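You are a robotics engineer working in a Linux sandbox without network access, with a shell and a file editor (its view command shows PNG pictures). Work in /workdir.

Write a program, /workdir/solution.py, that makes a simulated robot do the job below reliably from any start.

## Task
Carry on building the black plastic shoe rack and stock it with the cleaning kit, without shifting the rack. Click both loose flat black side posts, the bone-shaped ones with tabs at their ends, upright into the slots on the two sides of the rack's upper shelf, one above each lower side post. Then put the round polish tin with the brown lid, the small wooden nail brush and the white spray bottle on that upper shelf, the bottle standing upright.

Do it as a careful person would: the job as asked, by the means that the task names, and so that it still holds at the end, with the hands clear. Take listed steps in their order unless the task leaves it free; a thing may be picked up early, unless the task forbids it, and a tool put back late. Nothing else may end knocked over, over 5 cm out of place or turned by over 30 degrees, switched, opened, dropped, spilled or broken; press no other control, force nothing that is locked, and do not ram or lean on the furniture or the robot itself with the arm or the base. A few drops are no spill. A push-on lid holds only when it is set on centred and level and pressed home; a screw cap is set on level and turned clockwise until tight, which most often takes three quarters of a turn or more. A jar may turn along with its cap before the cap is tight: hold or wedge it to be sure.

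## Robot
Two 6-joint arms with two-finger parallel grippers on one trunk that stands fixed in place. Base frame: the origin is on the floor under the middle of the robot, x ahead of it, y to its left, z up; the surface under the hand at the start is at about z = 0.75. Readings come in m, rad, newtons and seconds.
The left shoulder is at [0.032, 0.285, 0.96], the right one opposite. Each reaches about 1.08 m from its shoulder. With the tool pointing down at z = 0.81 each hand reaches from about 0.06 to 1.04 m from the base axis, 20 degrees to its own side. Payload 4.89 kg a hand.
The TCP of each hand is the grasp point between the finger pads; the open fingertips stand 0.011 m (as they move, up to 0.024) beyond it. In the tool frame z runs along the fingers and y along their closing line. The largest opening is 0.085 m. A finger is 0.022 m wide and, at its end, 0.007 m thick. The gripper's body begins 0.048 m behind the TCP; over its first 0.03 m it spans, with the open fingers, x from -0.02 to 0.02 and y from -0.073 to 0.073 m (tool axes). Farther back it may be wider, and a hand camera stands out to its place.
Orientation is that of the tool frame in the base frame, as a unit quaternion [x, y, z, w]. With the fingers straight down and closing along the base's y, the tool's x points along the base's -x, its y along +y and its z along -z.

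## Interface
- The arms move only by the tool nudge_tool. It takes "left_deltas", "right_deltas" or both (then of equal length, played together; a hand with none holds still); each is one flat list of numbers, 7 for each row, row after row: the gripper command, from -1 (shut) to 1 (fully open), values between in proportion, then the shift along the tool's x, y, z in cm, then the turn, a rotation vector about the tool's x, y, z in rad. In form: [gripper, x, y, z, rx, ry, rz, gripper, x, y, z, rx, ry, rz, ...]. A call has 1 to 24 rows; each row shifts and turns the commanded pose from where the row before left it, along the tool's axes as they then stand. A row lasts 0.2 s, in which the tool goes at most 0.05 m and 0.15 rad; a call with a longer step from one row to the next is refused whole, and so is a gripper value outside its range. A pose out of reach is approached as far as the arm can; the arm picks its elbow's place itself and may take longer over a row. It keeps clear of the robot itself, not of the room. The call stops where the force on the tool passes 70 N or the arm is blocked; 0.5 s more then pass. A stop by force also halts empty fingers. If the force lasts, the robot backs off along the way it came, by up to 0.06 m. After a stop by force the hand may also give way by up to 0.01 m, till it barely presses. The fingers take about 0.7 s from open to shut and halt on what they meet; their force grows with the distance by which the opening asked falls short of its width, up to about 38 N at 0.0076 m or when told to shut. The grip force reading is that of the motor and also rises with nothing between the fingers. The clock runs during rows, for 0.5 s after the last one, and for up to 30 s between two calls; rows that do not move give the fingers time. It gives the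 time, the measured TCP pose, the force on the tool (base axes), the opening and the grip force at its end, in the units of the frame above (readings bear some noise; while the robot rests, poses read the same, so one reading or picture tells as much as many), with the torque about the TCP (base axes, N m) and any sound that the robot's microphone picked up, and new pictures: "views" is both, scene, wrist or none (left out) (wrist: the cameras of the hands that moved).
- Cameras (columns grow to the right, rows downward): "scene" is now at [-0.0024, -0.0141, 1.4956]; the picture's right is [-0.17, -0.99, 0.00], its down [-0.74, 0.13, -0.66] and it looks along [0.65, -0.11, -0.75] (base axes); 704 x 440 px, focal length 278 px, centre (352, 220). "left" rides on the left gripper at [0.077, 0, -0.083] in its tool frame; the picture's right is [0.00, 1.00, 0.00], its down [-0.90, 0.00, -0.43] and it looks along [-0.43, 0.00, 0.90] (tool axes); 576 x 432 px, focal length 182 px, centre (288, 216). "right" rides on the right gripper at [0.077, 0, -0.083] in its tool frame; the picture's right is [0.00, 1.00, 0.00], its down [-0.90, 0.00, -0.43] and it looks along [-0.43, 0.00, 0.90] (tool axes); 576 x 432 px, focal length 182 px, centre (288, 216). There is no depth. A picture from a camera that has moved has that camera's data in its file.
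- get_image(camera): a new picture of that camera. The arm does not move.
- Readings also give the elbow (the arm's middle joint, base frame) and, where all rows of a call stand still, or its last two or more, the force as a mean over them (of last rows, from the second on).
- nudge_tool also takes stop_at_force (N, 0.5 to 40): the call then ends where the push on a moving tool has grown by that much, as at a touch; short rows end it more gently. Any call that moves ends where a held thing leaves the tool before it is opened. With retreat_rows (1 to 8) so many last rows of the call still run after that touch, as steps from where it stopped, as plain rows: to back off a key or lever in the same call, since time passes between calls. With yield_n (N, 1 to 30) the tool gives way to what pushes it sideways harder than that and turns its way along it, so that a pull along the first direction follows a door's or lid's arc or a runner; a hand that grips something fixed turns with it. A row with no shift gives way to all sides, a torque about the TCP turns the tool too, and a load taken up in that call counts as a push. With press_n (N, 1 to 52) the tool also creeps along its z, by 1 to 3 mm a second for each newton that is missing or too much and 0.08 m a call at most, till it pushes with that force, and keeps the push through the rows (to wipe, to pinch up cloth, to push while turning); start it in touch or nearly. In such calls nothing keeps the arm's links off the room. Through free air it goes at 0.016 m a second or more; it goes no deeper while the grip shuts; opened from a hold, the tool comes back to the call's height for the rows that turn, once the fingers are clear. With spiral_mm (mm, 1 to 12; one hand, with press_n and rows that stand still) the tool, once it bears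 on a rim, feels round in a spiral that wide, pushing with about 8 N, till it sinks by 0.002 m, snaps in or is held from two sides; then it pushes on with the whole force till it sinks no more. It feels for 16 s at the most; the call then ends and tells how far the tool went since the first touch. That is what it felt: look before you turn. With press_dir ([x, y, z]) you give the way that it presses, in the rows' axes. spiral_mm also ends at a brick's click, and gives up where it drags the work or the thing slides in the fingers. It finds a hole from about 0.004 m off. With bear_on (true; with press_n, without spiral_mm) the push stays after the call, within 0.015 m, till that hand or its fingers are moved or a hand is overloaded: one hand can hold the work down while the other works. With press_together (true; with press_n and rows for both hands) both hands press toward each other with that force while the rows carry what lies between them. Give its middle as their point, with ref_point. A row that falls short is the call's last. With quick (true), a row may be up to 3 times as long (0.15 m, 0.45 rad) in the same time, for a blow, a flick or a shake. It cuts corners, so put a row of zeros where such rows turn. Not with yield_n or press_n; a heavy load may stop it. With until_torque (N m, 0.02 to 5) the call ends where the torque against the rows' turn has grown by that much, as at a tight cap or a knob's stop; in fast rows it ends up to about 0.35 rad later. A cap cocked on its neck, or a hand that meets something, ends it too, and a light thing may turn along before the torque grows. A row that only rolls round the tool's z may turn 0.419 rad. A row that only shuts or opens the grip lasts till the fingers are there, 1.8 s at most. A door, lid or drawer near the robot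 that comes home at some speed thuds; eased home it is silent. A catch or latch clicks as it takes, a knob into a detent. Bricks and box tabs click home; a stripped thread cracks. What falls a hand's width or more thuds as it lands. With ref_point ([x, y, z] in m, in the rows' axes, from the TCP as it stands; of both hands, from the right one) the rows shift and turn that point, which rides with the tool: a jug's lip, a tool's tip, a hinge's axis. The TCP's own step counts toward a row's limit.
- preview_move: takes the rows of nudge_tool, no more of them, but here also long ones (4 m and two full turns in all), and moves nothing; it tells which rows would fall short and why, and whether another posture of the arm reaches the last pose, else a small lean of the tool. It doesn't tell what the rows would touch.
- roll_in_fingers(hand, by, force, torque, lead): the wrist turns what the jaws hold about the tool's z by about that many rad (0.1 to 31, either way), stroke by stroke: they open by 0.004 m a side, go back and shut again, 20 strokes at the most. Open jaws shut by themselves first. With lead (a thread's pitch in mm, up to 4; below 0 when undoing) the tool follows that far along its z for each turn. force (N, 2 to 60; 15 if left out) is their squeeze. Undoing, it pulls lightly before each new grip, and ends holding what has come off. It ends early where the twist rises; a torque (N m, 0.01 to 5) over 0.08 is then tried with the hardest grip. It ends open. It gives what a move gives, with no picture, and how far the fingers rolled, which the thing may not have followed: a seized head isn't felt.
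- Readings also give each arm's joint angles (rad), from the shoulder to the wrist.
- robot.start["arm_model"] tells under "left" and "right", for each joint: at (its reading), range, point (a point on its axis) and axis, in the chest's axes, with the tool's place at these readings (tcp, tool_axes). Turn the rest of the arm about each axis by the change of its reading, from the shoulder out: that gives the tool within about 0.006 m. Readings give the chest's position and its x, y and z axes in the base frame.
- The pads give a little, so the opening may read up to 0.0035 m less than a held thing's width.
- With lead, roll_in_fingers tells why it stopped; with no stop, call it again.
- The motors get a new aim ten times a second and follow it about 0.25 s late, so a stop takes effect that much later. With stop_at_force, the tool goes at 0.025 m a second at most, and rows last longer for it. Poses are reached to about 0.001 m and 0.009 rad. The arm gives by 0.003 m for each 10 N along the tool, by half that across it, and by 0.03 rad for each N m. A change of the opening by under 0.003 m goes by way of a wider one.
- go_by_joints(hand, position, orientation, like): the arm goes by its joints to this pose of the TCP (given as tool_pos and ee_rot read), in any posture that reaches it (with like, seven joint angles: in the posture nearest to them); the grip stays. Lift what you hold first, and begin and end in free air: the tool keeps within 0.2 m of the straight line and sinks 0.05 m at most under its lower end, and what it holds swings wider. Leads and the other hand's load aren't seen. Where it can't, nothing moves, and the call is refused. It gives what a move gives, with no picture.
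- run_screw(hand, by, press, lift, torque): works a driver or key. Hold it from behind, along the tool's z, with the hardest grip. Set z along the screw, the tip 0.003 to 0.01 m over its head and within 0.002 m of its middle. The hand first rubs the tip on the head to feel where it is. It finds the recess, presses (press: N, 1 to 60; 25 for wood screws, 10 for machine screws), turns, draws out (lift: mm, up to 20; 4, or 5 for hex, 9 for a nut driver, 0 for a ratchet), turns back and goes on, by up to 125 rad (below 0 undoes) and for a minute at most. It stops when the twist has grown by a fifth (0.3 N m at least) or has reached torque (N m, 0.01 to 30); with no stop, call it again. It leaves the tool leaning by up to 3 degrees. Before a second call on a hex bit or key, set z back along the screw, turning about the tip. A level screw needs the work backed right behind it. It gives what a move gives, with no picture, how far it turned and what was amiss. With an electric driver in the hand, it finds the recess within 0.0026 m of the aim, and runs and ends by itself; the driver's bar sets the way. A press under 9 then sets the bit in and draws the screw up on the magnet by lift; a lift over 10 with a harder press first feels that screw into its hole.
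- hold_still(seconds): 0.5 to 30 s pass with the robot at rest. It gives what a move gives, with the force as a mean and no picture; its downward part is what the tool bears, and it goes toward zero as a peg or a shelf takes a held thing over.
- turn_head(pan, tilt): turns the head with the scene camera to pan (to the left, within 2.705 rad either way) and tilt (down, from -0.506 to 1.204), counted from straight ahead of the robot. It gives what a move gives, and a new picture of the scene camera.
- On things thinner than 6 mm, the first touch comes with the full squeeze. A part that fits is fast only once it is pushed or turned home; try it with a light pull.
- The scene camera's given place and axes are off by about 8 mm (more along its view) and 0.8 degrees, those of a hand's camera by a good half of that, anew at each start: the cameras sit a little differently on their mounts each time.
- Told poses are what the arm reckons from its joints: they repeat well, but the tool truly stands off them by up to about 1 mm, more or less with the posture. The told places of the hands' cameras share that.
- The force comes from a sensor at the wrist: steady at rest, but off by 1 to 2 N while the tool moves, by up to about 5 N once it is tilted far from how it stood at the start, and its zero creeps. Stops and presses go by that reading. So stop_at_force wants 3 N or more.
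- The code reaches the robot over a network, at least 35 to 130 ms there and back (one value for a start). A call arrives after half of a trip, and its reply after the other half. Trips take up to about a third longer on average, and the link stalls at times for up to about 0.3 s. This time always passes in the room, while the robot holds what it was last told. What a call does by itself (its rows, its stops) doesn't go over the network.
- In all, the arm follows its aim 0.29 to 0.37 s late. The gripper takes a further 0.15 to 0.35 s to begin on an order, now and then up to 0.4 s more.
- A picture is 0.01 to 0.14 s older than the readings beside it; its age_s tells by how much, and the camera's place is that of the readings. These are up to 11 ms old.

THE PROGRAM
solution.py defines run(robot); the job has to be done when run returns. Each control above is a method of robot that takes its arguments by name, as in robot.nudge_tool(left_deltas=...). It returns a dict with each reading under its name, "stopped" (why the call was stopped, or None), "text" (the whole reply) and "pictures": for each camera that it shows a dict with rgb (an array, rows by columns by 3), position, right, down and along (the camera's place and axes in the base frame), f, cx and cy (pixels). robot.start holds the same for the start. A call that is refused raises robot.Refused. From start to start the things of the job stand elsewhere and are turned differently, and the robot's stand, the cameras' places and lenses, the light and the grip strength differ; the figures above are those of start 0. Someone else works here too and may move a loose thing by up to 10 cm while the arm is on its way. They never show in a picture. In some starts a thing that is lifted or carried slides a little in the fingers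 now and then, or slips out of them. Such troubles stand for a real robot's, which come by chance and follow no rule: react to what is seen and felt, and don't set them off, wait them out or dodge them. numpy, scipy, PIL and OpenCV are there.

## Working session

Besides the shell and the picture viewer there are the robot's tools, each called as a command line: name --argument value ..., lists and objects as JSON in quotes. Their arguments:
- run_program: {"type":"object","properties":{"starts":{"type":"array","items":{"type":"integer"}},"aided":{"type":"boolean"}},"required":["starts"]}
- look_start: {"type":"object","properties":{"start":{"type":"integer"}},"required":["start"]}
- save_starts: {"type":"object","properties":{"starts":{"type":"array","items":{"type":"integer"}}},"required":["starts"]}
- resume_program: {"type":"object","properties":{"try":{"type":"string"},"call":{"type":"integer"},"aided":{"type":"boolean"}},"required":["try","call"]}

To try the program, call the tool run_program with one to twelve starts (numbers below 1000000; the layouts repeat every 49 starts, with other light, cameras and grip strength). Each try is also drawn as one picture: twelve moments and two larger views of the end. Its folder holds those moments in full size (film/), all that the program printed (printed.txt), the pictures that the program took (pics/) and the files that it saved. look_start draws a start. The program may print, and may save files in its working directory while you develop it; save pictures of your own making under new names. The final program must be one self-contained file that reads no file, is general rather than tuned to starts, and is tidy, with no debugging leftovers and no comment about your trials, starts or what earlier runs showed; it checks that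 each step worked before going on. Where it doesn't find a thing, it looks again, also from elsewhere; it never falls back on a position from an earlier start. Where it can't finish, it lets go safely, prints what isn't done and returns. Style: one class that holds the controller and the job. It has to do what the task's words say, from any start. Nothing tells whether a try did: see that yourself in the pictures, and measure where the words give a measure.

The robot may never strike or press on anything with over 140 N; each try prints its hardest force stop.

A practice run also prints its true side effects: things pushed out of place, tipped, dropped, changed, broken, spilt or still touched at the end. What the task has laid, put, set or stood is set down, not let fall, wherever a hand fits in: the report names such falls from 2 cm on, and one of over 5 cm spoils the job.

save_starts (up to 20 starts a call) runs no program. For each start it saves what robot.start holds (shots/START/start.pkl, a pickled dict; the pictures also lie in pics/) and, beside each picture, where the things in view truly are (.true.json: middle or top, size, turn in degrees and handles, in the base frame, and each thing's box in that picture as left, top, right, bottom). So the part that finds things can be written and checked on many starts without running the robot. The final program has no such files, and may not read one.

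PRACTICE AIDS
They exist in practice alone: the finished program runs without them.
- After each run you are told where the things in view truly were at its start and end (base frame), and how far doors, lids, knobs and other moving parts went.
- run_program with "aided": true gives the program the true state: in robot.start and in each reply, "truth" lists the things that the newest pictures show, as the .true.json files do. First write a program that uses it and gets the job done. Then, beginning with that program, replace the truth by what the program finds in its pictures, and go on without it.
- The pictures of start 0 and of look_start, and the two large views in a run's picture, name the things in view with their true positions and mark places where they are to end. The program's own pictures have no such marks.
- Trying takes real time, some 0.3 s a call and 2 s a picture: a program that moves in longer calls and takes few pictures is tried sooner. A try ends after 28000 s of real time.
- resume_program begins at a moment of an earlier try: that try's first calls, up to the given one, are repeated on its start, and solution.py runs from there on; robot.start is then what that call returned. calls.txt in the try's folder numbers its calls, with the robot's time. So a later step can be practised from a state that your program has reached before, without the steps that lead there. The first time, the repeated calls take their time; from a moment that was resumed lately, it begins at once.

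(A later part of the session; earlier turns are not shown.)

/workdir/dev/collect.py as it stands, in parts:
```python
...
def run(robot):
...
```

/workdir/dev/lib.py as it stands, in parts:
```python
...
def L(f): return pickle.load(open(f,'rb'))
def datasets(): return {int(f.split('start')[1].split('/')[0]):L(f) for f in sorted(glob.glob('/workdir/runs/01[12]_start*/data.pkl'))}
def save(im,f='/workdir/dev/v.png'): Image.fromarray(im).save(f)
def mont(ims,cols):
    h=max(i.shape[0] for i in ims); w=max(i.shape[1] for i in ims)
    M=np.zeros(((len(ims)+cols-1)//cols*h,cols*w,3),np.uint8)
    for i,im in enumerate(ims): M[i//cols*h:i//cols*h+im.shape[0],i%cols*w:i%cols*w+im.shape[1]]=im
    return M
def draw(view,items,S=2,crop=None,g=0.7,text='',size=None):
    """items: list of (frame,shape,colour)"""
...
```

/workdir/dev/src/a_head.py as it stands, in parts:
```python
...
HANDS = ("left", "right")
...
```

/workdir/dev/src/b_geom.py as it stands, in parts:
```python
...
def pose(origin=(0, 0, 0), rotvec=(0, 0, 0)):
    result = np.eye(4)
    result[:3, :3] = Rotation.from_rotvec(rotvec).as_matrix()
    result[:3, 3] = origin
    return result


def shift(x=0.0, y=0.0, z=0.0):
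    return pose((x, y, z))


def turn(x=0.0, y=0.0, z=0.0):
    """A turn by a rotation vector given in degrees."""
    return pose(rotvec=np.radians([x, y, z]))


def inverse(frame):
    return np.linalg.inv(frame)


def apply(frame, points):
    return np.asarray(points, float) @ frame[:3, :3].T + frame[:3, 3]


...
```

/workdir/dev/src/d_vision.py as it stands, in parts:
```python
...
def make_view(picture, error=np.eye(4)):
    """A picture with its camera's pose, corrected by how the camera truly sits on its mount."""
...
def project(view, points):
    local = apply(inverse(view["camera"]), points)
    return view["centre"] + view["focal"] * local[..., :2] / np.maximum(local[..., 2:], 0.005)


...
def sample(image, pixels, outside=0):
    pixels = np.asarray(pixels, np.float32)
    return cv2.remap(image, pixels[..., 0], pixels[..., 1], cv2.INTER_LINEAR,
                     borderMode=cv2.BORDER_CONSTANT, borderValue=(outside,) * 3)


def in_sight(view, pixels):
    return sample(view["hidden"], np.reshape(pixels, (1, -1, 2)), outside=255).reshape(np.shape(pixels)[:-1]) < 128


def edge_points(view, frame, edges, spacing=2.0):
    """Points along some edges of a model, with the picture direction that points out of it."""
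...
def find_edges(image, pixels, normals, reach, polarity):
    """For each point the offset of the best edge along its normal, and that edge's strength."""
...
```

View /workdir/dev/v.png

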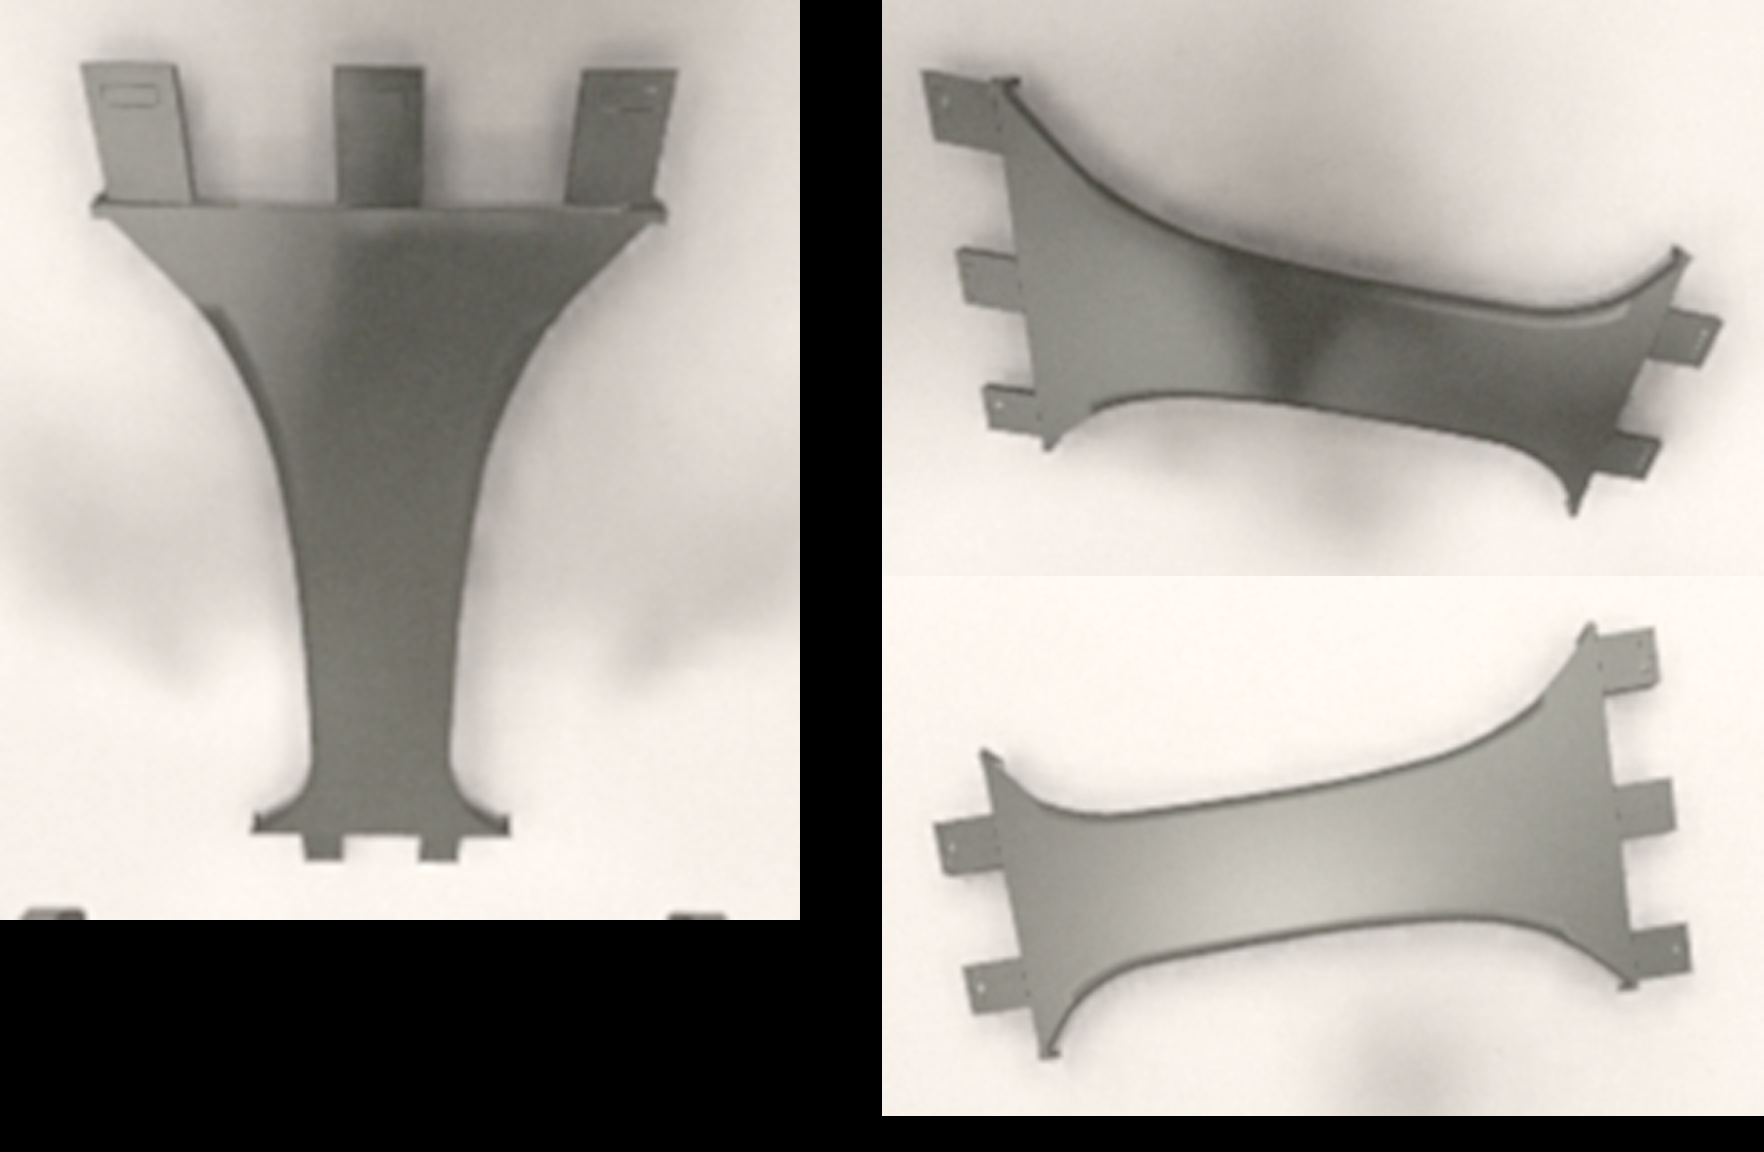

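View /workdir/dev/m0.png

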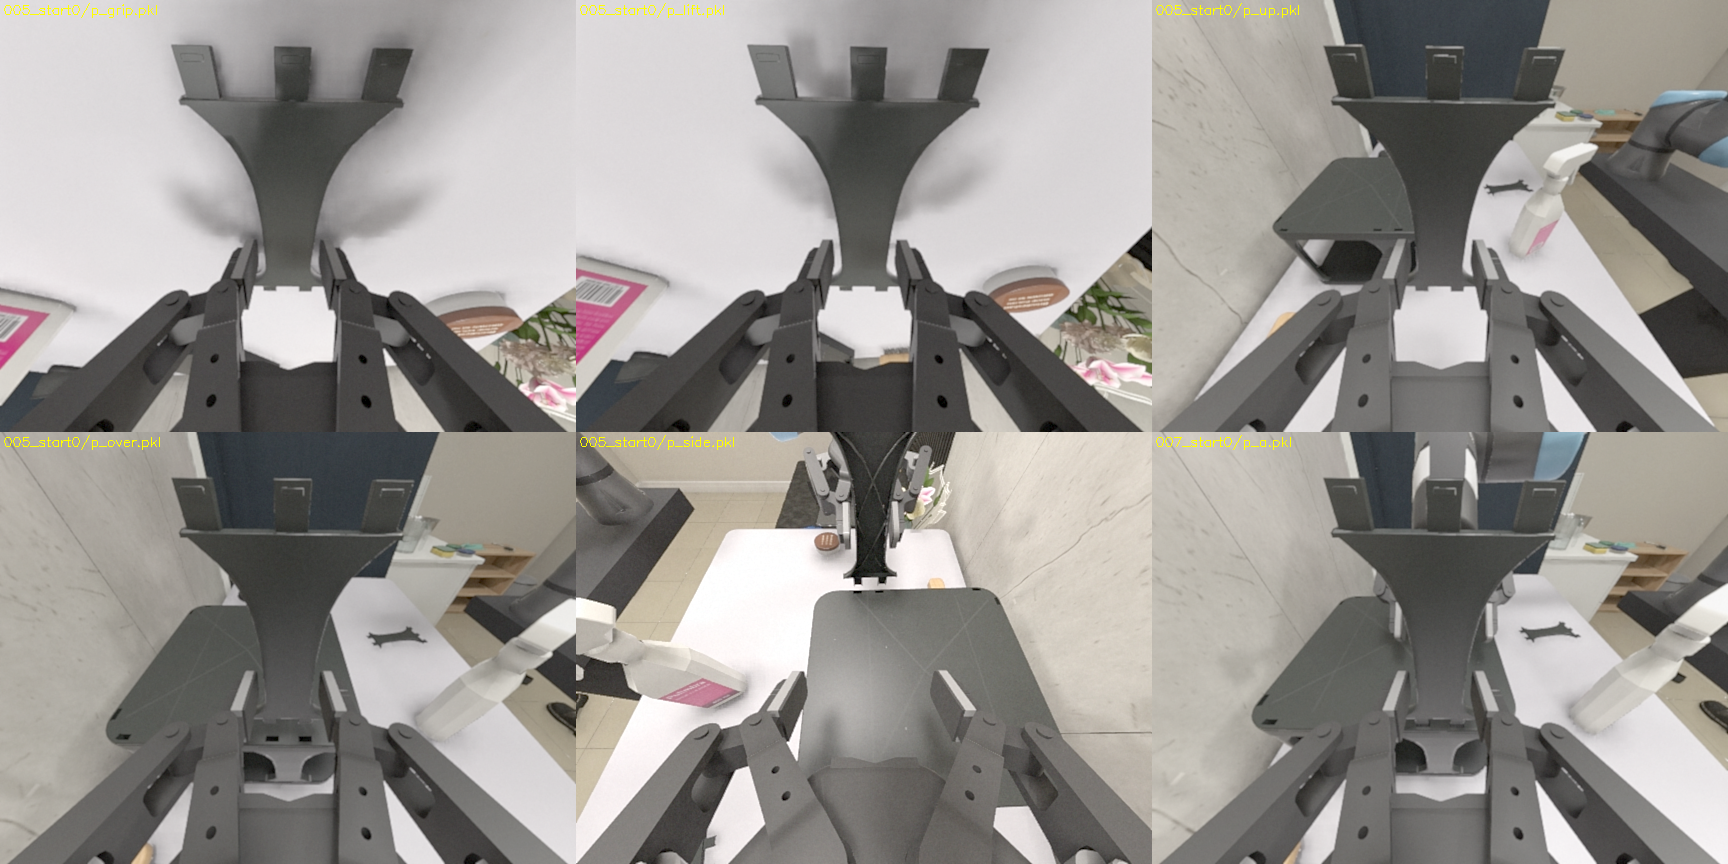

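```bash
cd /workdir/dev; cat > ba.py <<'E'
from lib import *
def outline_idx(view,frame,parts):
    """like outline, but gives (i,j,share) into concatenated vertices"""
    V=np.vstack(parts); off=np.cumsum([0]+[len(p) for p in parts]); ed=[];hulls=[]
    for k,part in enumerate(parts):
        px=project(view,apply(frame,part)); o=cv2.convexHull(px.astype(np.float32),clockwise=False,returnPoints=False)[:,0]
        ed.append(np.stack([o,np.roll(o,-1)],1)+off[k]); hulls.append(px[o])
    ed=np.concatenate(ed)
    I,sh,n=seg_idx(view,frame,V,ed)
    P=V[I[:,0]]*(1-sh)+V[I[:,1]]*sh
    probes=project(view,apply(frame,P))+0.6*n; free=np.ones(len(P),bool)
    for hull in hulls:
        outward=(np.roll(hull,-1,0)-hull)[:,::-1]*[1,-1]
        free&=(probes@outward.T-np.sum(hull*outward,1)>0).any(1)
    return I[free],sh[free],n[free]
def seg_idx(view,frame,V,ed,spacing=2.0):
    ends=project(view,apply(frame,V[ed])); run=ends[:,1]-ends[:,0]; length=np.linalg.norm(run,axis=1)+1e-9
    counts=np.clip(np.round(length/spacing),0,80).astype(int); which=np.repeat(np.arange(len(ed)),counts)
    share=((np.arange(len(which))-np.repeat(np.cumsum(counts)-counts,counts)+0.5)/counts[which])[:,None]
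    return ed[which],share,(run[:,::-1]*[1,-1]/length[:,None])[which]
def box(x,y,z): return np.array(list(itertools.product(x,y,z)),float)
E
cat > cal2.py <<'E'
from ba import *
D=datasets()
U=np.array([-67,-64.5,-60,-54,-47,-40,-30,-10,15,30,40,48,54,60,64.5,66.5])
W0=np.array([38.5,37,30,24,21,19,17,15.7,15.5,15.7,16.5,18.5,22,28,33,33.5])
names=['w%g'%u for u in U]+'ua ub t3end t3y t3w t2end t2y t2w ztt ztb zb zt'.split()
P0=np.concatenate([W0,[-67,66.5,-79.5,31,5.7,79,15.5,5.5,-1.5,-4,-7,-0.5]])
def model(p):
    W=p[:len(U)]; ua,ub,t3end,t3y,t3w,t2end,t2y,t2w,ztt,ztb,zb,zt=p[len(U):]
    u=U.copy(); u[0]=ua; u[-1]=ub
    parts=[np.vstack([box([u[i]],[-W[i],W[i]],[zt,zb]),box([u[i+1]],[-W[i+1],W[i+1]],[zt,zb])]) for i in range(len(u)-1)]
    parts+=[box([t3end,ua+1],[c-t3w,c+t3w],[ztt,ztb]) for c in (-t3y,0,t3y)]
    parts+=[box([t2end,ub-1],[c-t2w,c+t2w],[ztt,ztb]) for c in (-t2y,t2y)]
    return [q*1e-3 for q in parts]
groups=[]
for s,d in D.items():
    for h in HANDS:
        vs=[make_view(d[k]) for k in d if k.startswith(h+'_post')]
        groups.append(dict(s=s,h=h,views=vs,told=[v['camera'].copy() for v in vs],post=d['things'][h+' post'],x=np.zeros(10)))
def frames(g,x,k): return g['told'][k]@pose(x[:3]*1e-3,np.radians(x[3:6])), g['post']@shift(x[6]*1e-3,x[7]*1e-3)@turn(z=x[8])
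sig=np.array([4,4,4,.5,.5,.5,3,3,2,.3])
psig=np.concatenate([np.full(len(U),2),np.full(12,1.5)])
p=P0.copy()
if __name__=='__main__':
  for it,reach in enumerate([12,10,7,5,3,2,2,2,2,2]):
    parts=model(p); V=np.vstack(parts); dV=[(np.vstack(model(p+0.01*e))-V)/0.01 for e in np.eye(len(p))]
    n=len(p)+10*len(groups); H=np.zeros((n,n)); b=np.zeros(n); allr=[]
    for gi,g in enumerate(groups):
        g['r']=[]
        for k,v in enumerate(g['views']):
            v['camera'],F=frames(g,g['x'],k)
            I,sh,nr=outline_idx(v,F,parts); P=V[I[:,0]]*(1-sh)+V[I[:,1]]*sh
            px=project(v,apply(F,P)); off,st=find_edges(v['grey'],px,nr,reach,1); tg=np.sum(px*nr,1)+off
            def res(x,P):
                c,F=frames(g,x,k); return np.sum(project(dict(v,camera=c),apply(F,P))*nr,1)+x[9]-tg
            r=res(g['x'],P); J=[(res(g['x'],P+0.01*(q[I[:,0]]*(1-sh)+q[I[:,1]]*sh))-r)/0.01*(it>3) for q in dV]+[(res(g['x']+0.01*e,P)-r)/0.01 for e in np.eye(10)]
            J=np.array(J).T; w=(st>8)/(1+(r/(reach/3))**2)**2*in_sight(v,px)
            idx=np.concatenate([np.arange(len(p)),len(p)+10*gi+np.arange(10)])
            H[np.ix_(idx,idx)]+=(J.T*w)@J; b[idx]+=(J.T*w)@r; allr.append(r[st>8]); g['r'].append(np.median(np.abs(r)))
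    pr=np.concatenate([psig]+[sig]*len(groups)); cur=np.concatenate([p-P0]+[g['x'] for g in groups])
    dx=-np.linalg.solve(H+np.diag(1/pr**2),b+cur/pr**2); p=p+dx[:len(p)]
    for gi,g in enumerate(groups): g['x']=g['x']+dx[len(p)+10*gi:][:10]
    print(it,np.median(np.abs(np.concatenate(allr))))
  print({k:round(float(x),2) for k,x in zip(names,p)})
  for g in groups: print(g['s'],g['h'][0],g['x'].round(2),np.round(g['r'],2))
  pickle.dump(dict(p=p,err={(g['s'],g['h']):pose(g['x'][:3]*1e-3,np.radians(g['x'][3:6])) for g in groups}),open('cal2.pkl','wb'))
  g=groups[5]; save(mont([draw(v,[(frames(g,g['x'],k)[1],model(p),(255,0,0))],crop='auto',size=600) for k,v in enumerate(g['views'])],2))
E
time python3 cal2.py
```

```text
0 3.5691326670348644
1 1.3694367995662446
2 0.8195985862192856
3 0.6708346062296329
4 0.5566399306990775
5 0.30120439359652096
6 0.22665901653724063
7 0.20741366967686758
8 0.19481349142465376
9 0.18538209811404727
{'w-67': 37.96, 'w-64.5': 38.22, 'w-60': 32.18, 'w-54': 26.59, 'w-47': 22.29, 'w-40': 19.55, 'w-30': 17.17, 'w-10': 15.57, 'w15': 15.5, 'w30': 15.88, 'w40': 16.24, 'w48': 18.31, 'w54': 21.06, 'w60': 27.1, 'w64.5': 33.53, 'w66.5': 33.34, 'ua': -65.74, 'ub': 64.55, 't3end': -79.0, 't3y': 30.83, 't3w': 5.63, 't2end': 78.78, 't2y': 15.43, 't2w': 5.53, 'ztt': -3.38, 'ztb': -6.51, 'zb': -4.16, 'zt': -0.9}
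0 l [-0.56  0.53  4.85  0.12 -0.04 -0.13  0.58 -0.34 -0.6   0.06] [0.15 0.13 0.14 0.2 ]
0 r [-0.97  4.86 -5.52 -0.41 -0.54 -0.39 -0.76 -0.67 -6.29  0.17] [0.25 0.36 0.45 0.71]
8 l [ 0.52  2.4   8.95 -0.33 -0.07  0.17  0.65 -0.6  -1.03  0.2 ] [0.19 0.17 0.15 0.26]
8 r [ 0.02 -0.42  5.51  0.19  0.31  0.49 -0.49 -0.23 -7.03  0.16] [0.17 0.14 0.15 0.21]
1 l [ 2.5  -3.14  8.29 -0.04 -0.34  0.06  0.41 -0.26 -1.03  0.05] [0.15 0.12 0.14 0.16]
1 r [ 0.13  0.57  5.81  1.68 -1.13 -0.8  -0.27 -1.04 -4.33  0.11] [0.88 0.89 0.87 0.81]
11 l [-2.31  5.33 -6.18  0.11 -0.3   0.93  0.23 -0.48 -1.29  0.14] [0.21 0.15 0.14 0.18]
11 r [ 1.84  2.25 -9.57  0.23 -0.05 -0.03 -0.16  0.51 -6.82  0.08] [0.21 0.19 0.24 0.51]
13 l [-2.09 -3.2  -7.33 -0.33  0.03  0.1   0.13 -0.13 -0.81  0.12] [0.13 0.14 0.14 0.17]
13 r [ 1.64  1.43  1.01  0.22  0.22 -0.02 -0.83 -0.1  -6.54  0.17] [0.19 0.14 0.16 0.24]
15 l [-2.8   0.32  1.85  0.8   0.59  0.35  0.37 -0.5  -0.82  0.18] [0.17 0.16 0.15 0.18]
15 r [ 2.35 -0.19  2.15  0.18 -0.36  0.43 -0.41 -0.05 -6.9   0.2 ] [0.2  0.14 0.16 0.21]
17 l [-0.9  -2.77 -2.21  0.35 -0.12 -0.12 -0.09 -0.23 -0.5   0.19] [0.17 0.15 0.15 0.17]
17 r [ 0.64  3.07 -2.88 -0.48 -0.03 -0.55 -0.18  0.99 -6.63  0.14] [0.18 0.13 0.15 0.19]
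21 l [-2.08  0.78 -5.02 -0.61  0.17  0.61  0.06 -0.71 -0.93  0.16] [0.17 0.17 0.16 0.21]
21 r [ 1.71 -0.41  4.37 -0.12 -1.   -0.36 -0.77  0.84 -5.96  0.22] [0.27 0.41 0.41 0.73]
23 l [ 2.53  3.7   2.21 -0.14  0.07  0.14  0.67 -0.31 -0.73  0.04] [0.16 0.13 0.17 0.15]
23 r [ 1.26  2.12  1.06 -0.38 -1.85 -0.47 -0.75  0.85 -5.96  0.14] [0.68 0.57 0.74 0.94]
3 l [-1.48 -0.29  1.09 -0.03  0.12  0.34  0.6   0.07 -0.6   0.17] [0.18 0.17 0.16 0.2 ]
3 r [ 2.66 -1.37  0.62  0.46 -0.96 -0.35 -0.47  0.69 -6.31  0.23] [0.26 0.4  0.38 0.78]
41 l [ 4.89  2.35  0.71 -0.14  0.19 -0.16  0.53 -0.42 -0.87  0.13] [0.15 0.15 0.15 0.17]
41 r [ 1.64  0.58  0.13 -0.42 -0.52 -1.2  -0.32  1.23 -5.5   0.14] [0.21 0.26 0.82]
45 l [-2.25 -0.38  6.02 -0.06 -0.48  0.52 -0.46 -0.09 -0.92  0.11] [0.17 0.14 0.14 0.22]
45 r [-1.28  2.05  3.2  -0.24  0.33 -0.69  0.36  0.28 -6.43  0.16] [0.18 0.13 0.16 0.25]
real	0m7.507s
user	0m12.846s
sys	0m0.541s
```

```bash
cd /workdir/dev; python3 - <<'E'
s=open('cal2.py').read()
s=s.replace("post=d['things'][h+' post'],","post=d['things'][h+' post']@turn(z=-0.85 if h=='left' else -6.8),")
s=s.replace("[12,10,7,5,3,2,2,2,2,2]","[12,10,8,7,5,4,3,3,2,2,2,2,2,2,2,2,2,2,2,2]").replace("-67,66.5,-79.5,31,5.7,79,15.5,5.5,-1.5,-4,-7,-0.5","-66,66,-79,31,5.7,79,15.5,5.5,-3,-6,-5,-0.7")
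s=s.replace("[-67,-64.5,-60,-54,-47,-40,-30,-10,15,30,40,48,54,60,64.5,66.5]","[-67,-64,-60,-54,-47,-40,-30,-10,15,30,40,48,54,60,63.5,66.5]").replace("[38.5,37,30,24,21,19,17,15.7,15.5,15.7,16.5,18.5,22,28,33,33.5]","[38,38,32,26.5,22.3,19.5,17,15.6,15.5,15.8,16.3,18.3,21,27,33,33.5]")
open('cal2.py','w').write(s)
E
time python3 cal2.py
```

```text
0 2.510567500256002
1 0.42733882210606566
2 0.25551945887369243
3 0.24613631635235578
4 0.24424764922326858
5 0.1665517205631204
6 0.16040895207586914
7 0.15076627014823885
8 0.1452475912437592
9 0.13600566518859125
10 0.13401243198872237
11 0.13323361476341233
12 0.1327814030918688
13 0.1325878555665989
14 0.1328095850965596
15 0.13254648741664354
16 0.13238176141499025
17 0.13223997164550383
18 0.1322335025434711
19 0.132077077252859
{'w-67': 38.03, 'w-64': 38.44, 'w-60': 32.87, 'w-54': 27.23, 'w-47': 22.68, 'w-40': 19.9, 'w-30': 17.38, 'w-10': 15.73, 'w15': 15.63, 'w30': 16.01, 'w40': 16.33, 'w48': 18.22, 'w54': 20.88, 'w60': 26.17, 'w63.5': 33.22, 'w66.5': 33.22, 'ua': -65.35, 'ub': 65.38, 't3end': -78.6, 't3y': 30.89, 't3w': 5.72, 't2end': 79.58, 't2y': 15.45, 't2w': 5.65, 'ztt': -3.33, 'ztb': -6.52, 'zb': -4.04, 'zt': -0.95}
0 l [-0.53  0.74  4.64  0.18 -0.06 -0.07 -0.01 -0.33  0.19 -0.08] [0.13 0.13 0.14 0.17]
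0 r [-3.96  4.69 -5.48 -0.45  0.24  0.15 -1.32 -0.85 -0.09  0.01] [0.14 0.09 0.11 0.16]
8 l [ 0.54  2.63  8.81 -0.27 -0.08  0.18  0.03 -0.59 -0.2   0.06] [0.16 0.13 0.13 0.21]
8 r [ 0.1  -0.36  5.28  0.19  0.27  0.54 -1.05 -0.29 -0.29  0.03] [0.13 0.1  0.12 0.2 ]
1 l [ 2.49 -2.95  8.09  0.01 -0.34  0.08 -0.19 -0.25 -0.19 -0.09] [0.12 0.1  0.12 0.16]
1 r [-4.17 -4.44  5.32  0.3  -0.2   0.37 -1.04 -0.56 -0.28  0.05] [0.12 0.11 0.16 0.18]
11 l [-2.34  5.42 -6.49  0.11 -0.29  0.95 -0.35 -0.48 -0.46  0.03] [0.17 0.11 0.1  0.16]
11 r [  1.61   1.62 -10.62  -0.05  -0.02   0.3   -0.69   0.53  -0.38   0.02] [0.18 0.09 0.13 0.21]
13 l [-2.09 -3.05 -7.56 -0.3   0.03  0.14 -0.46 -0.12  0.02 -0.  ] [0.09 0.11 0.1  0.16]
13 r [ 1.67  1.61  0.81  0.27  0.19  0.05 -1.42 -0.19  0.18  0.05] [0.15 0.09 0.14 0.24]
15 l [-2.85  0.34  1.59  0.79  0.6   0.36 -0.22 -0.5   0.02  0.06] [0.13 0.11 0.11 0.14]
15 r [ 2.46 -0.2   1.85  0.15 -0.42  0.5  -1.01 -0.09 -0.19  0.08] [0.17 0.11 0.12 0.21]
17 l [-0.89 -2.57 -2.43  0.4  -0.13 -0.07 -0.68 -0.23  0.31  0.07] [0.12 0.12 0.12 0.16]
17 r [ 0.66  3.2  -3.14 -0.46 -0.06 -0.44 -0.9   0.97  0.03  0.04] [0.14 0.11 0.14 0.17]
21 l [-2.08  0.97 -5.28 -0.57  0.16  0.65 -0.54 -0.71 -0.12  0.05] [0.13 0.13 0.11 0.18]
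21 r [-2.89 -0.49  4.69 -0.07  0.37  0.27 -1.68  0.66  0.27  0.02] [0.13 0.09 0.12 0.17]
23 l [ 2.54  3.88  2.01 -0.1   0.05  0.24  0.11 -0.29  0.04 -0.1 ] [0.17 0.14 0.18 0.18]
23 r [-5.32  2.33  1.1  -0.26  0.    0.3  -1.71  0.6  -0.09  0.01] [0.13 0.09 0.12 0.18]
3 l [-1.51 -0.05  0.89  0.05  0.13  0.36 -0.03  0.07  0.24  0.06] [0.15 0.13 0.13 0.17]
3 r [-0.54 -2.92  0.07 -0.06 -0.02  0.09 -1.06  0.58  0.    0.09] [0.14 0.11 0.14 0.17]
41 l [ 4.89  2.5   0.48 -0.11  0.19 -0.16 -0.06 -0.41 -0.02  0.  ] [0.12 0.11 0.11 0.14]
41 r [-0.94  0.62  0.02 -0.34 -0.06  0.07 -1.22  1.19  0.04  0.01] [0.1  0.1  0.17]
45 l [-2.24 -0.21  5.81 -0.02 -0.5   0.58 -1.06 -0.1  -0.14 -0.02] [0.15 0.1  0.12 0.21]
45 r [-1.34  2.12  2.95 -0.23  0.33 -0.59 -0.28  0.32  0.26  0.04] [0.17 0.11 0.15 0.22]
real	0m12.026s
user	0m22.421s
sys	0m0.339s
```

View /workdir/dev/v.png

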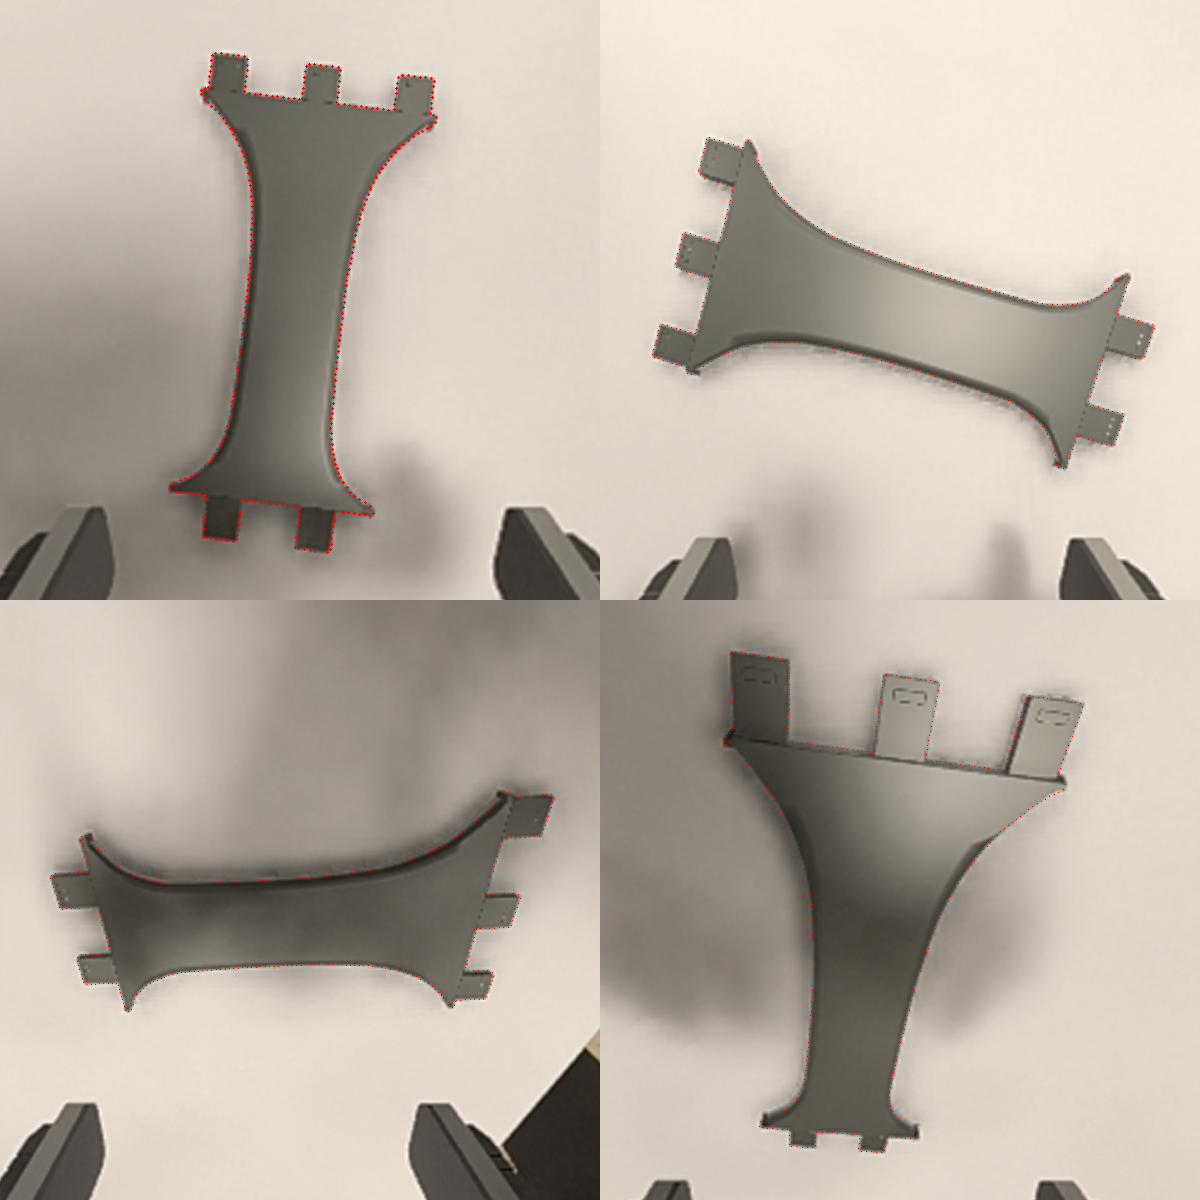

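```bash
cd /workdir/dev; cat > t6.py <<'E'
from lib import *
D=datasets(); C=L('cal2.pkl')
v=make_view(D[3]['left_post1'],C['err'][3,'left'])
c=(0,230,300,432);S=5
im=draw(v,[],S,c,0.6)
for u in range(0,300,20): cv2.line(im,(int((u+.5)*S),0),(int((u+.5)*S),12),(255,0,0)); cv2.putText(im,str(u),(int(u*S),25),0,0.5,(255,0,0))
for w in range(240,432,20): cv2.line(im,(0,int((w+.5-230)*S)),(12,int((w+.5-230)*S)),(255,0,0)); cv2.putText(im,str(w),(15,int((w-230)*S)+5),0,0.5,(255,0,0))
save(im)
E
python3 t6.py
```

```text
(no output)
```

View /workdir/dev/v.png

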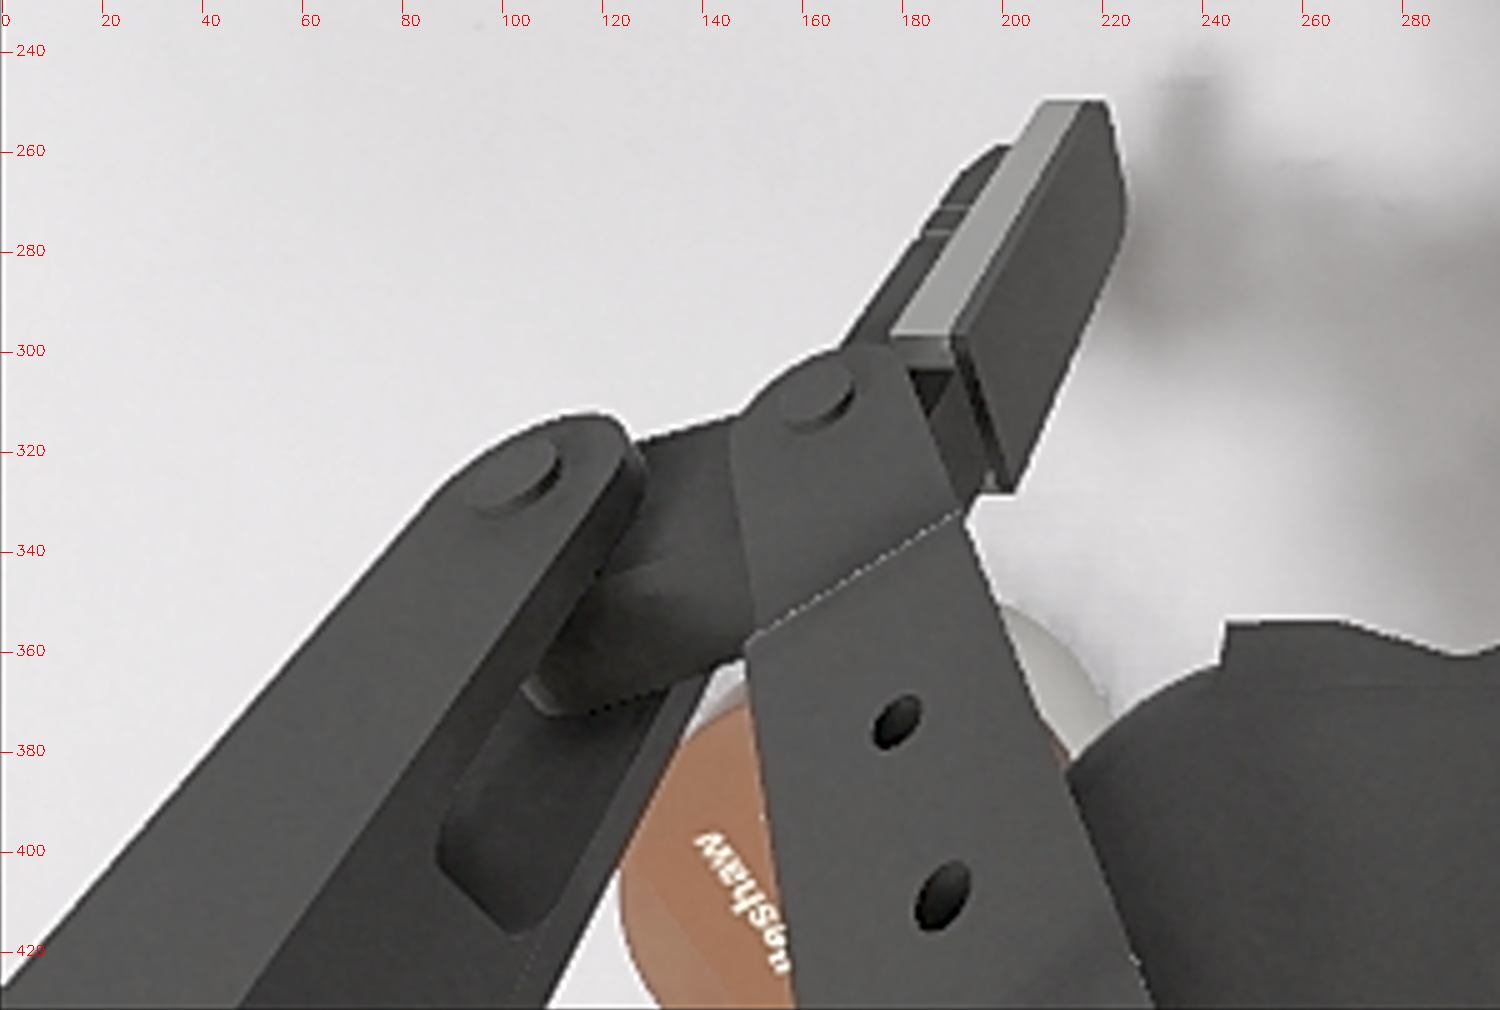

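```bash
cd /workdir/dev; cat > cal3.py <<'E'
from ba import *
from scipy.optimize import least_squares
D=datasets(); C=L('cal2.pkl')['err']
def tv(s,h,k):
    v=make_view(D[s][k],C[s,h]); v['camera']=inverse(v['tool'])@v['camera']; return v
v0=tv(3,'left','left_post1')
S=[((203.1,256.5),(207.5,250.1)),((209.1,249.3),(219.5,249.3)),((221.5,251.5),(224.7,268.5)),((223.5,279.5),(203.5,325.5)),((168.5,297.1),(182.5,278.1)),((127.5,317.3),(146.5,312.5)),
((19.5,403.9),(85.5,328.1)),((206.5,370.5),(193.5,336.5)),((245.9,353.7),(266.5,353.3)),((269.5,353.9),(288.5,359.7))]
def at(p,x):
    cam=v0['camera']; r=cam[:3,:3]@[*((np.array(p)-v0['centre'])/v0['focal']),1]; return cam[:3,3]+r*(x-cam[0,3])/r[0]
views=[tv(s,h,h+'_post1') for s in D for h in HANDS]
def both(E): return np.concatenate([E,(E*[1,-1,1])[:,::-1]])
def score(E):
    t=0
    for v in views:
        p,n=edge_points(v,np.eye(4),both(E)); px=project(v,p)
        t+=np.mean(np.clip(sample(v['grey'],(px+1.2*n)[None])-sample(v['grey'],(px-1.2*n)[None]),0,80))
    return t/len(views)
Es=[]
for a,b in S:
    best=max(((score(np.array([[at(a,x),at(b,y)]])),x,y) for x in np.arange(-.014,.032,.002) for y in np.arange(-.014,.032,.002) if abs(x-y)<0.005 or a[0]==221.5))
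    E=np.array([[at(a,best[1]),at(b,best[2])]]); Es.append(E[0]); print(np.round(best,3),E.ravel()*1000)
Es=np.array(Es)
# joint refinement with free cameras near the reference
X=np.zeros((len(views),7)); cam0=[v['camera'].copy() for v in views]; E0=Es.copy()
ed=np.arange(4*len(Es)).reshape(-1,2)
for it,reach in enumerate([4,3,2,2,2,2,2]):
    p=Es.ravel()*1000; V=both(Es).reshape(-1,3); dV=[both(e.reshape(-1,2,3)*1e-3).reshape(-1,3) for e in np.eye(len(p))]
    n=len(p)+7*len(views); H=np.zeros((n,n)); b=np.zeros(n); allr=[]
    for gi,v in enumerate(views):
        cam=lambda x: cam0[gi]@pose(x[:3]*1e-3,np.radians(x[3:6]))
        v['camera']=cam(X[gi]); I,sh,nr=seg_idx(v,np.eye(4),V,ed); P=V[I[:,0]]*(1-sh)+V[I[:,1]]*sh
        px=project(v,P); off,st=find_edges(v['grey'],px,nr,reach,1); tg=np.sum(px*nr,1)+off
        res=lambda x,P: np.sum(project(dict(v,camera=cam(x)),P)*nr,1)+x[6]-tg
        r=res(X[gi],P); J=np.array([(res(X[gi],P+0.01*(q[I[:,0]]*(1-sh)+q[I[:,1]]*sh))-r)/0.01 for q in dV]+[(res(X[gi]+0.01*e,P)-r)/0.01 for e in np.eye(7)]).T
        w=(st>15)/(1+(r/(reach/3))**2)**2*in_sight(v,px); idx=np.concatenate([np.arange(len(p)),len(p)+7*gi+np.arange(7)])
        H[np.ix_(idx,idx)]+=(J.T*w)@J; b[idx]+=(J.T*w)@r; allr.append(r[st>15])
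    pr=np.concatenate([np.full(len(p),2.)]+[[.3,.3,.3,.1,.1,.1,.2]]*len(views)); cur=np.concatenate([p-E0.ravel()*1000,X.ravel()])
    dx=-np.linalg.solve(H+np.diag(1/pr**2),b+cur/pr**2); Es=Es+dx[:len(p)].reshape(Es.shape)*1e-3; X+=dx[len(p):].reshape(X.shape)
    print(it,np.median(np.abs(np.concatenate(allr))))
print(np.round(Es.reshape(-1,6)*1000,2).tolist()); print(X.std(0),X.mean(0)); pickle.dump(Es,open('cal3.pkl','wb'))
save(mont([draw(v,[(np.eye(4),both(Es),(255,0,0))],1.5,[0,200,576,432]) for v in views[:8]],2))
E
time python3 cal3.py
```

```text
[64.963  0.006  0.006] [  6.    -53.282   8.426   6.    -53.14   14.972]
[70.07   0.008  0.004] [  8.    -50.993  13.054   4.    -46.892  18.53 ]
[68.453  0.006 -0.008] [  6.    -43.577  13.375  -8.    -43.682  13.424]
[59.186 -0.014 -0.014] [-14.    -44.218   9.569 -14.    -44.608 -21.952]
[73.297  0.002  0.004] [  2.    -60.21  -18.043   4.    -58.27   -7.438]
[65.529  0.     0.002] [  0.    -73.962 -27.178   2.    -65.288 -26.347]
[45.762  0.014  0.01 ] [ 14.    -69.628 -60.689  10.    -76.807 -38.574]
[5.123 0.004 0.008] [  4.    -28.702 -49.393   8.    -36.118 -40.719]
[63.053  0.008  0.008] [  8.    -15.739 -46.532   8.     -8.78  -46.46 ]
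[62.031  0.008  0.008] [  8.     -7.748 -46.65    8.     -1.347 -48.409]
0 0.7249109223484993
1 0.13107829364031431
2 0.08263322463176337
3 0.08054717423007673
4 0.08018947099500906
5 0.08015197115727801
6 0.07914053897329154
[[6.99, -52.3, 8.46, 6.61, -52.13, 14.98], [7.87, -50.75, 12.72, 4.04, -46.0, 17.72], [6.0, -43.72, 13.77, -8.0, -43.64, 13.74], [-13.0, -43.75, 9.59, -12.46, -43.54, -21.92], [3.82, -58.64, -18.29, 4.67, -57.89, -7.52], [2.06, -74.3, -29.88, 4.42, -65.69, -29.33], [10.85, -72.6, -61.24, 10.19, -76.16, -38.47], [3.57, -28.86, -49.39, 6.07, -36.23, -40.24], [7.83, -15.74, -46.55, 7.8, -8.78, -46.53], [7.85, -7.76, -46.69, 7.83, -1.34, -48.4]]
[0.223 0.23  0.194 0.032 0.028 0.155 0.081] [ 0.123  0.001  0.008  0.     0.001 -0.108 -0.   ]
real	0m5.328s
user	0m6.048s
sys	0m0.239s
```

View /workdir/dev/v.png

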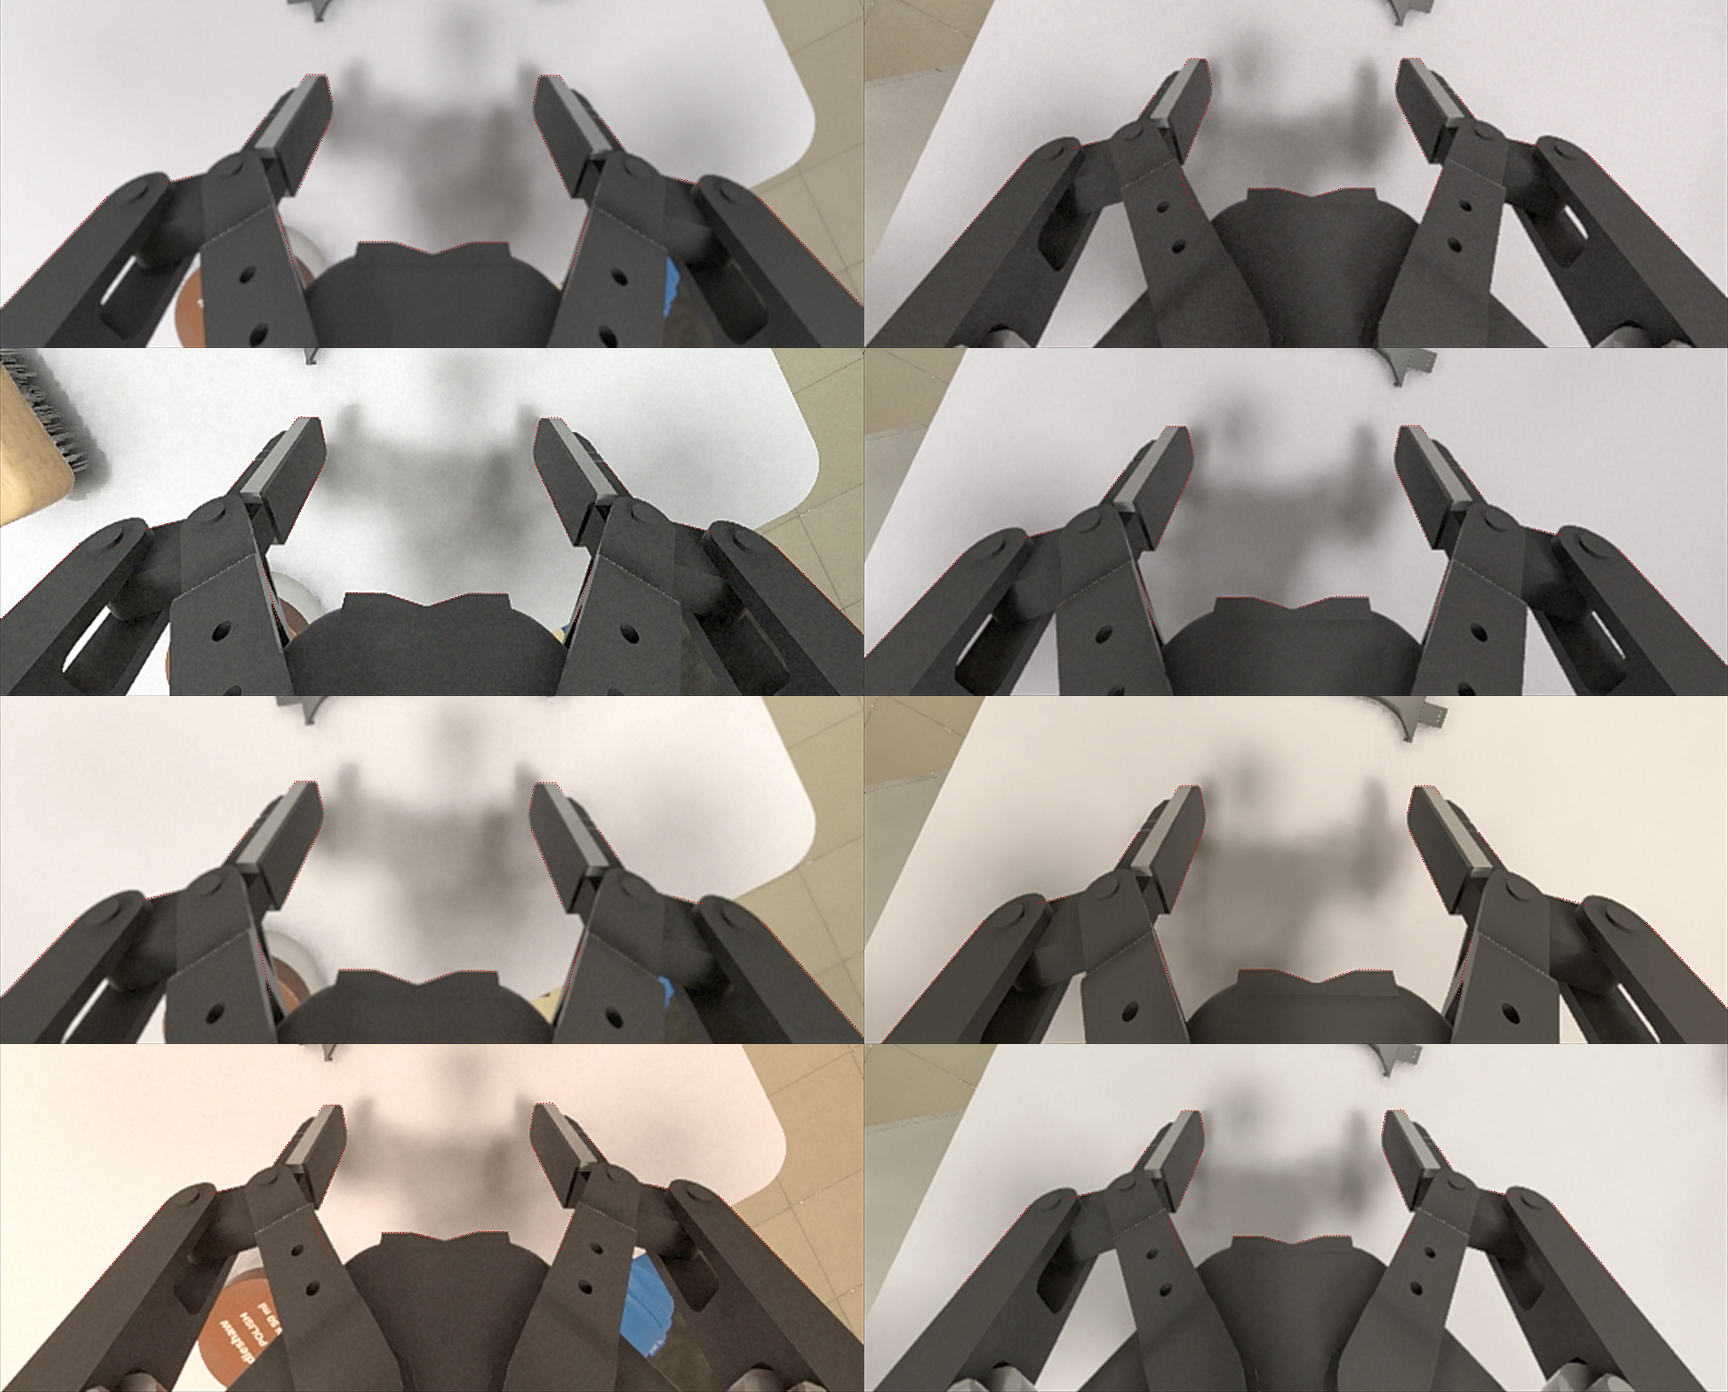

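```bash
cd /workdir/dev; cat > t6.py <<'E'
from lib import *
D=datasets()
ims=[]
for s in (1,8,13,23):
    d=D[s]
    ks=[k for k in d if 'bottle' in k]
    for k in ([k for k in ks if k.endswith('bottle')][:1]+[k for k in ks if k.endswith('pre')][:1]+['brush','tin']):
        if k in d:
            im=(255*(d[k]['rgb']/255.)**0.9).astype(np.uint8)[:380,50:526].copy(); cv2.putText(im,f'{s} {k}',(3,14),0,0.5,(255,0,0)); ims.append(im)
save(mont(ims,4))
E
python3 t6.py
```

```text
(no output)
```

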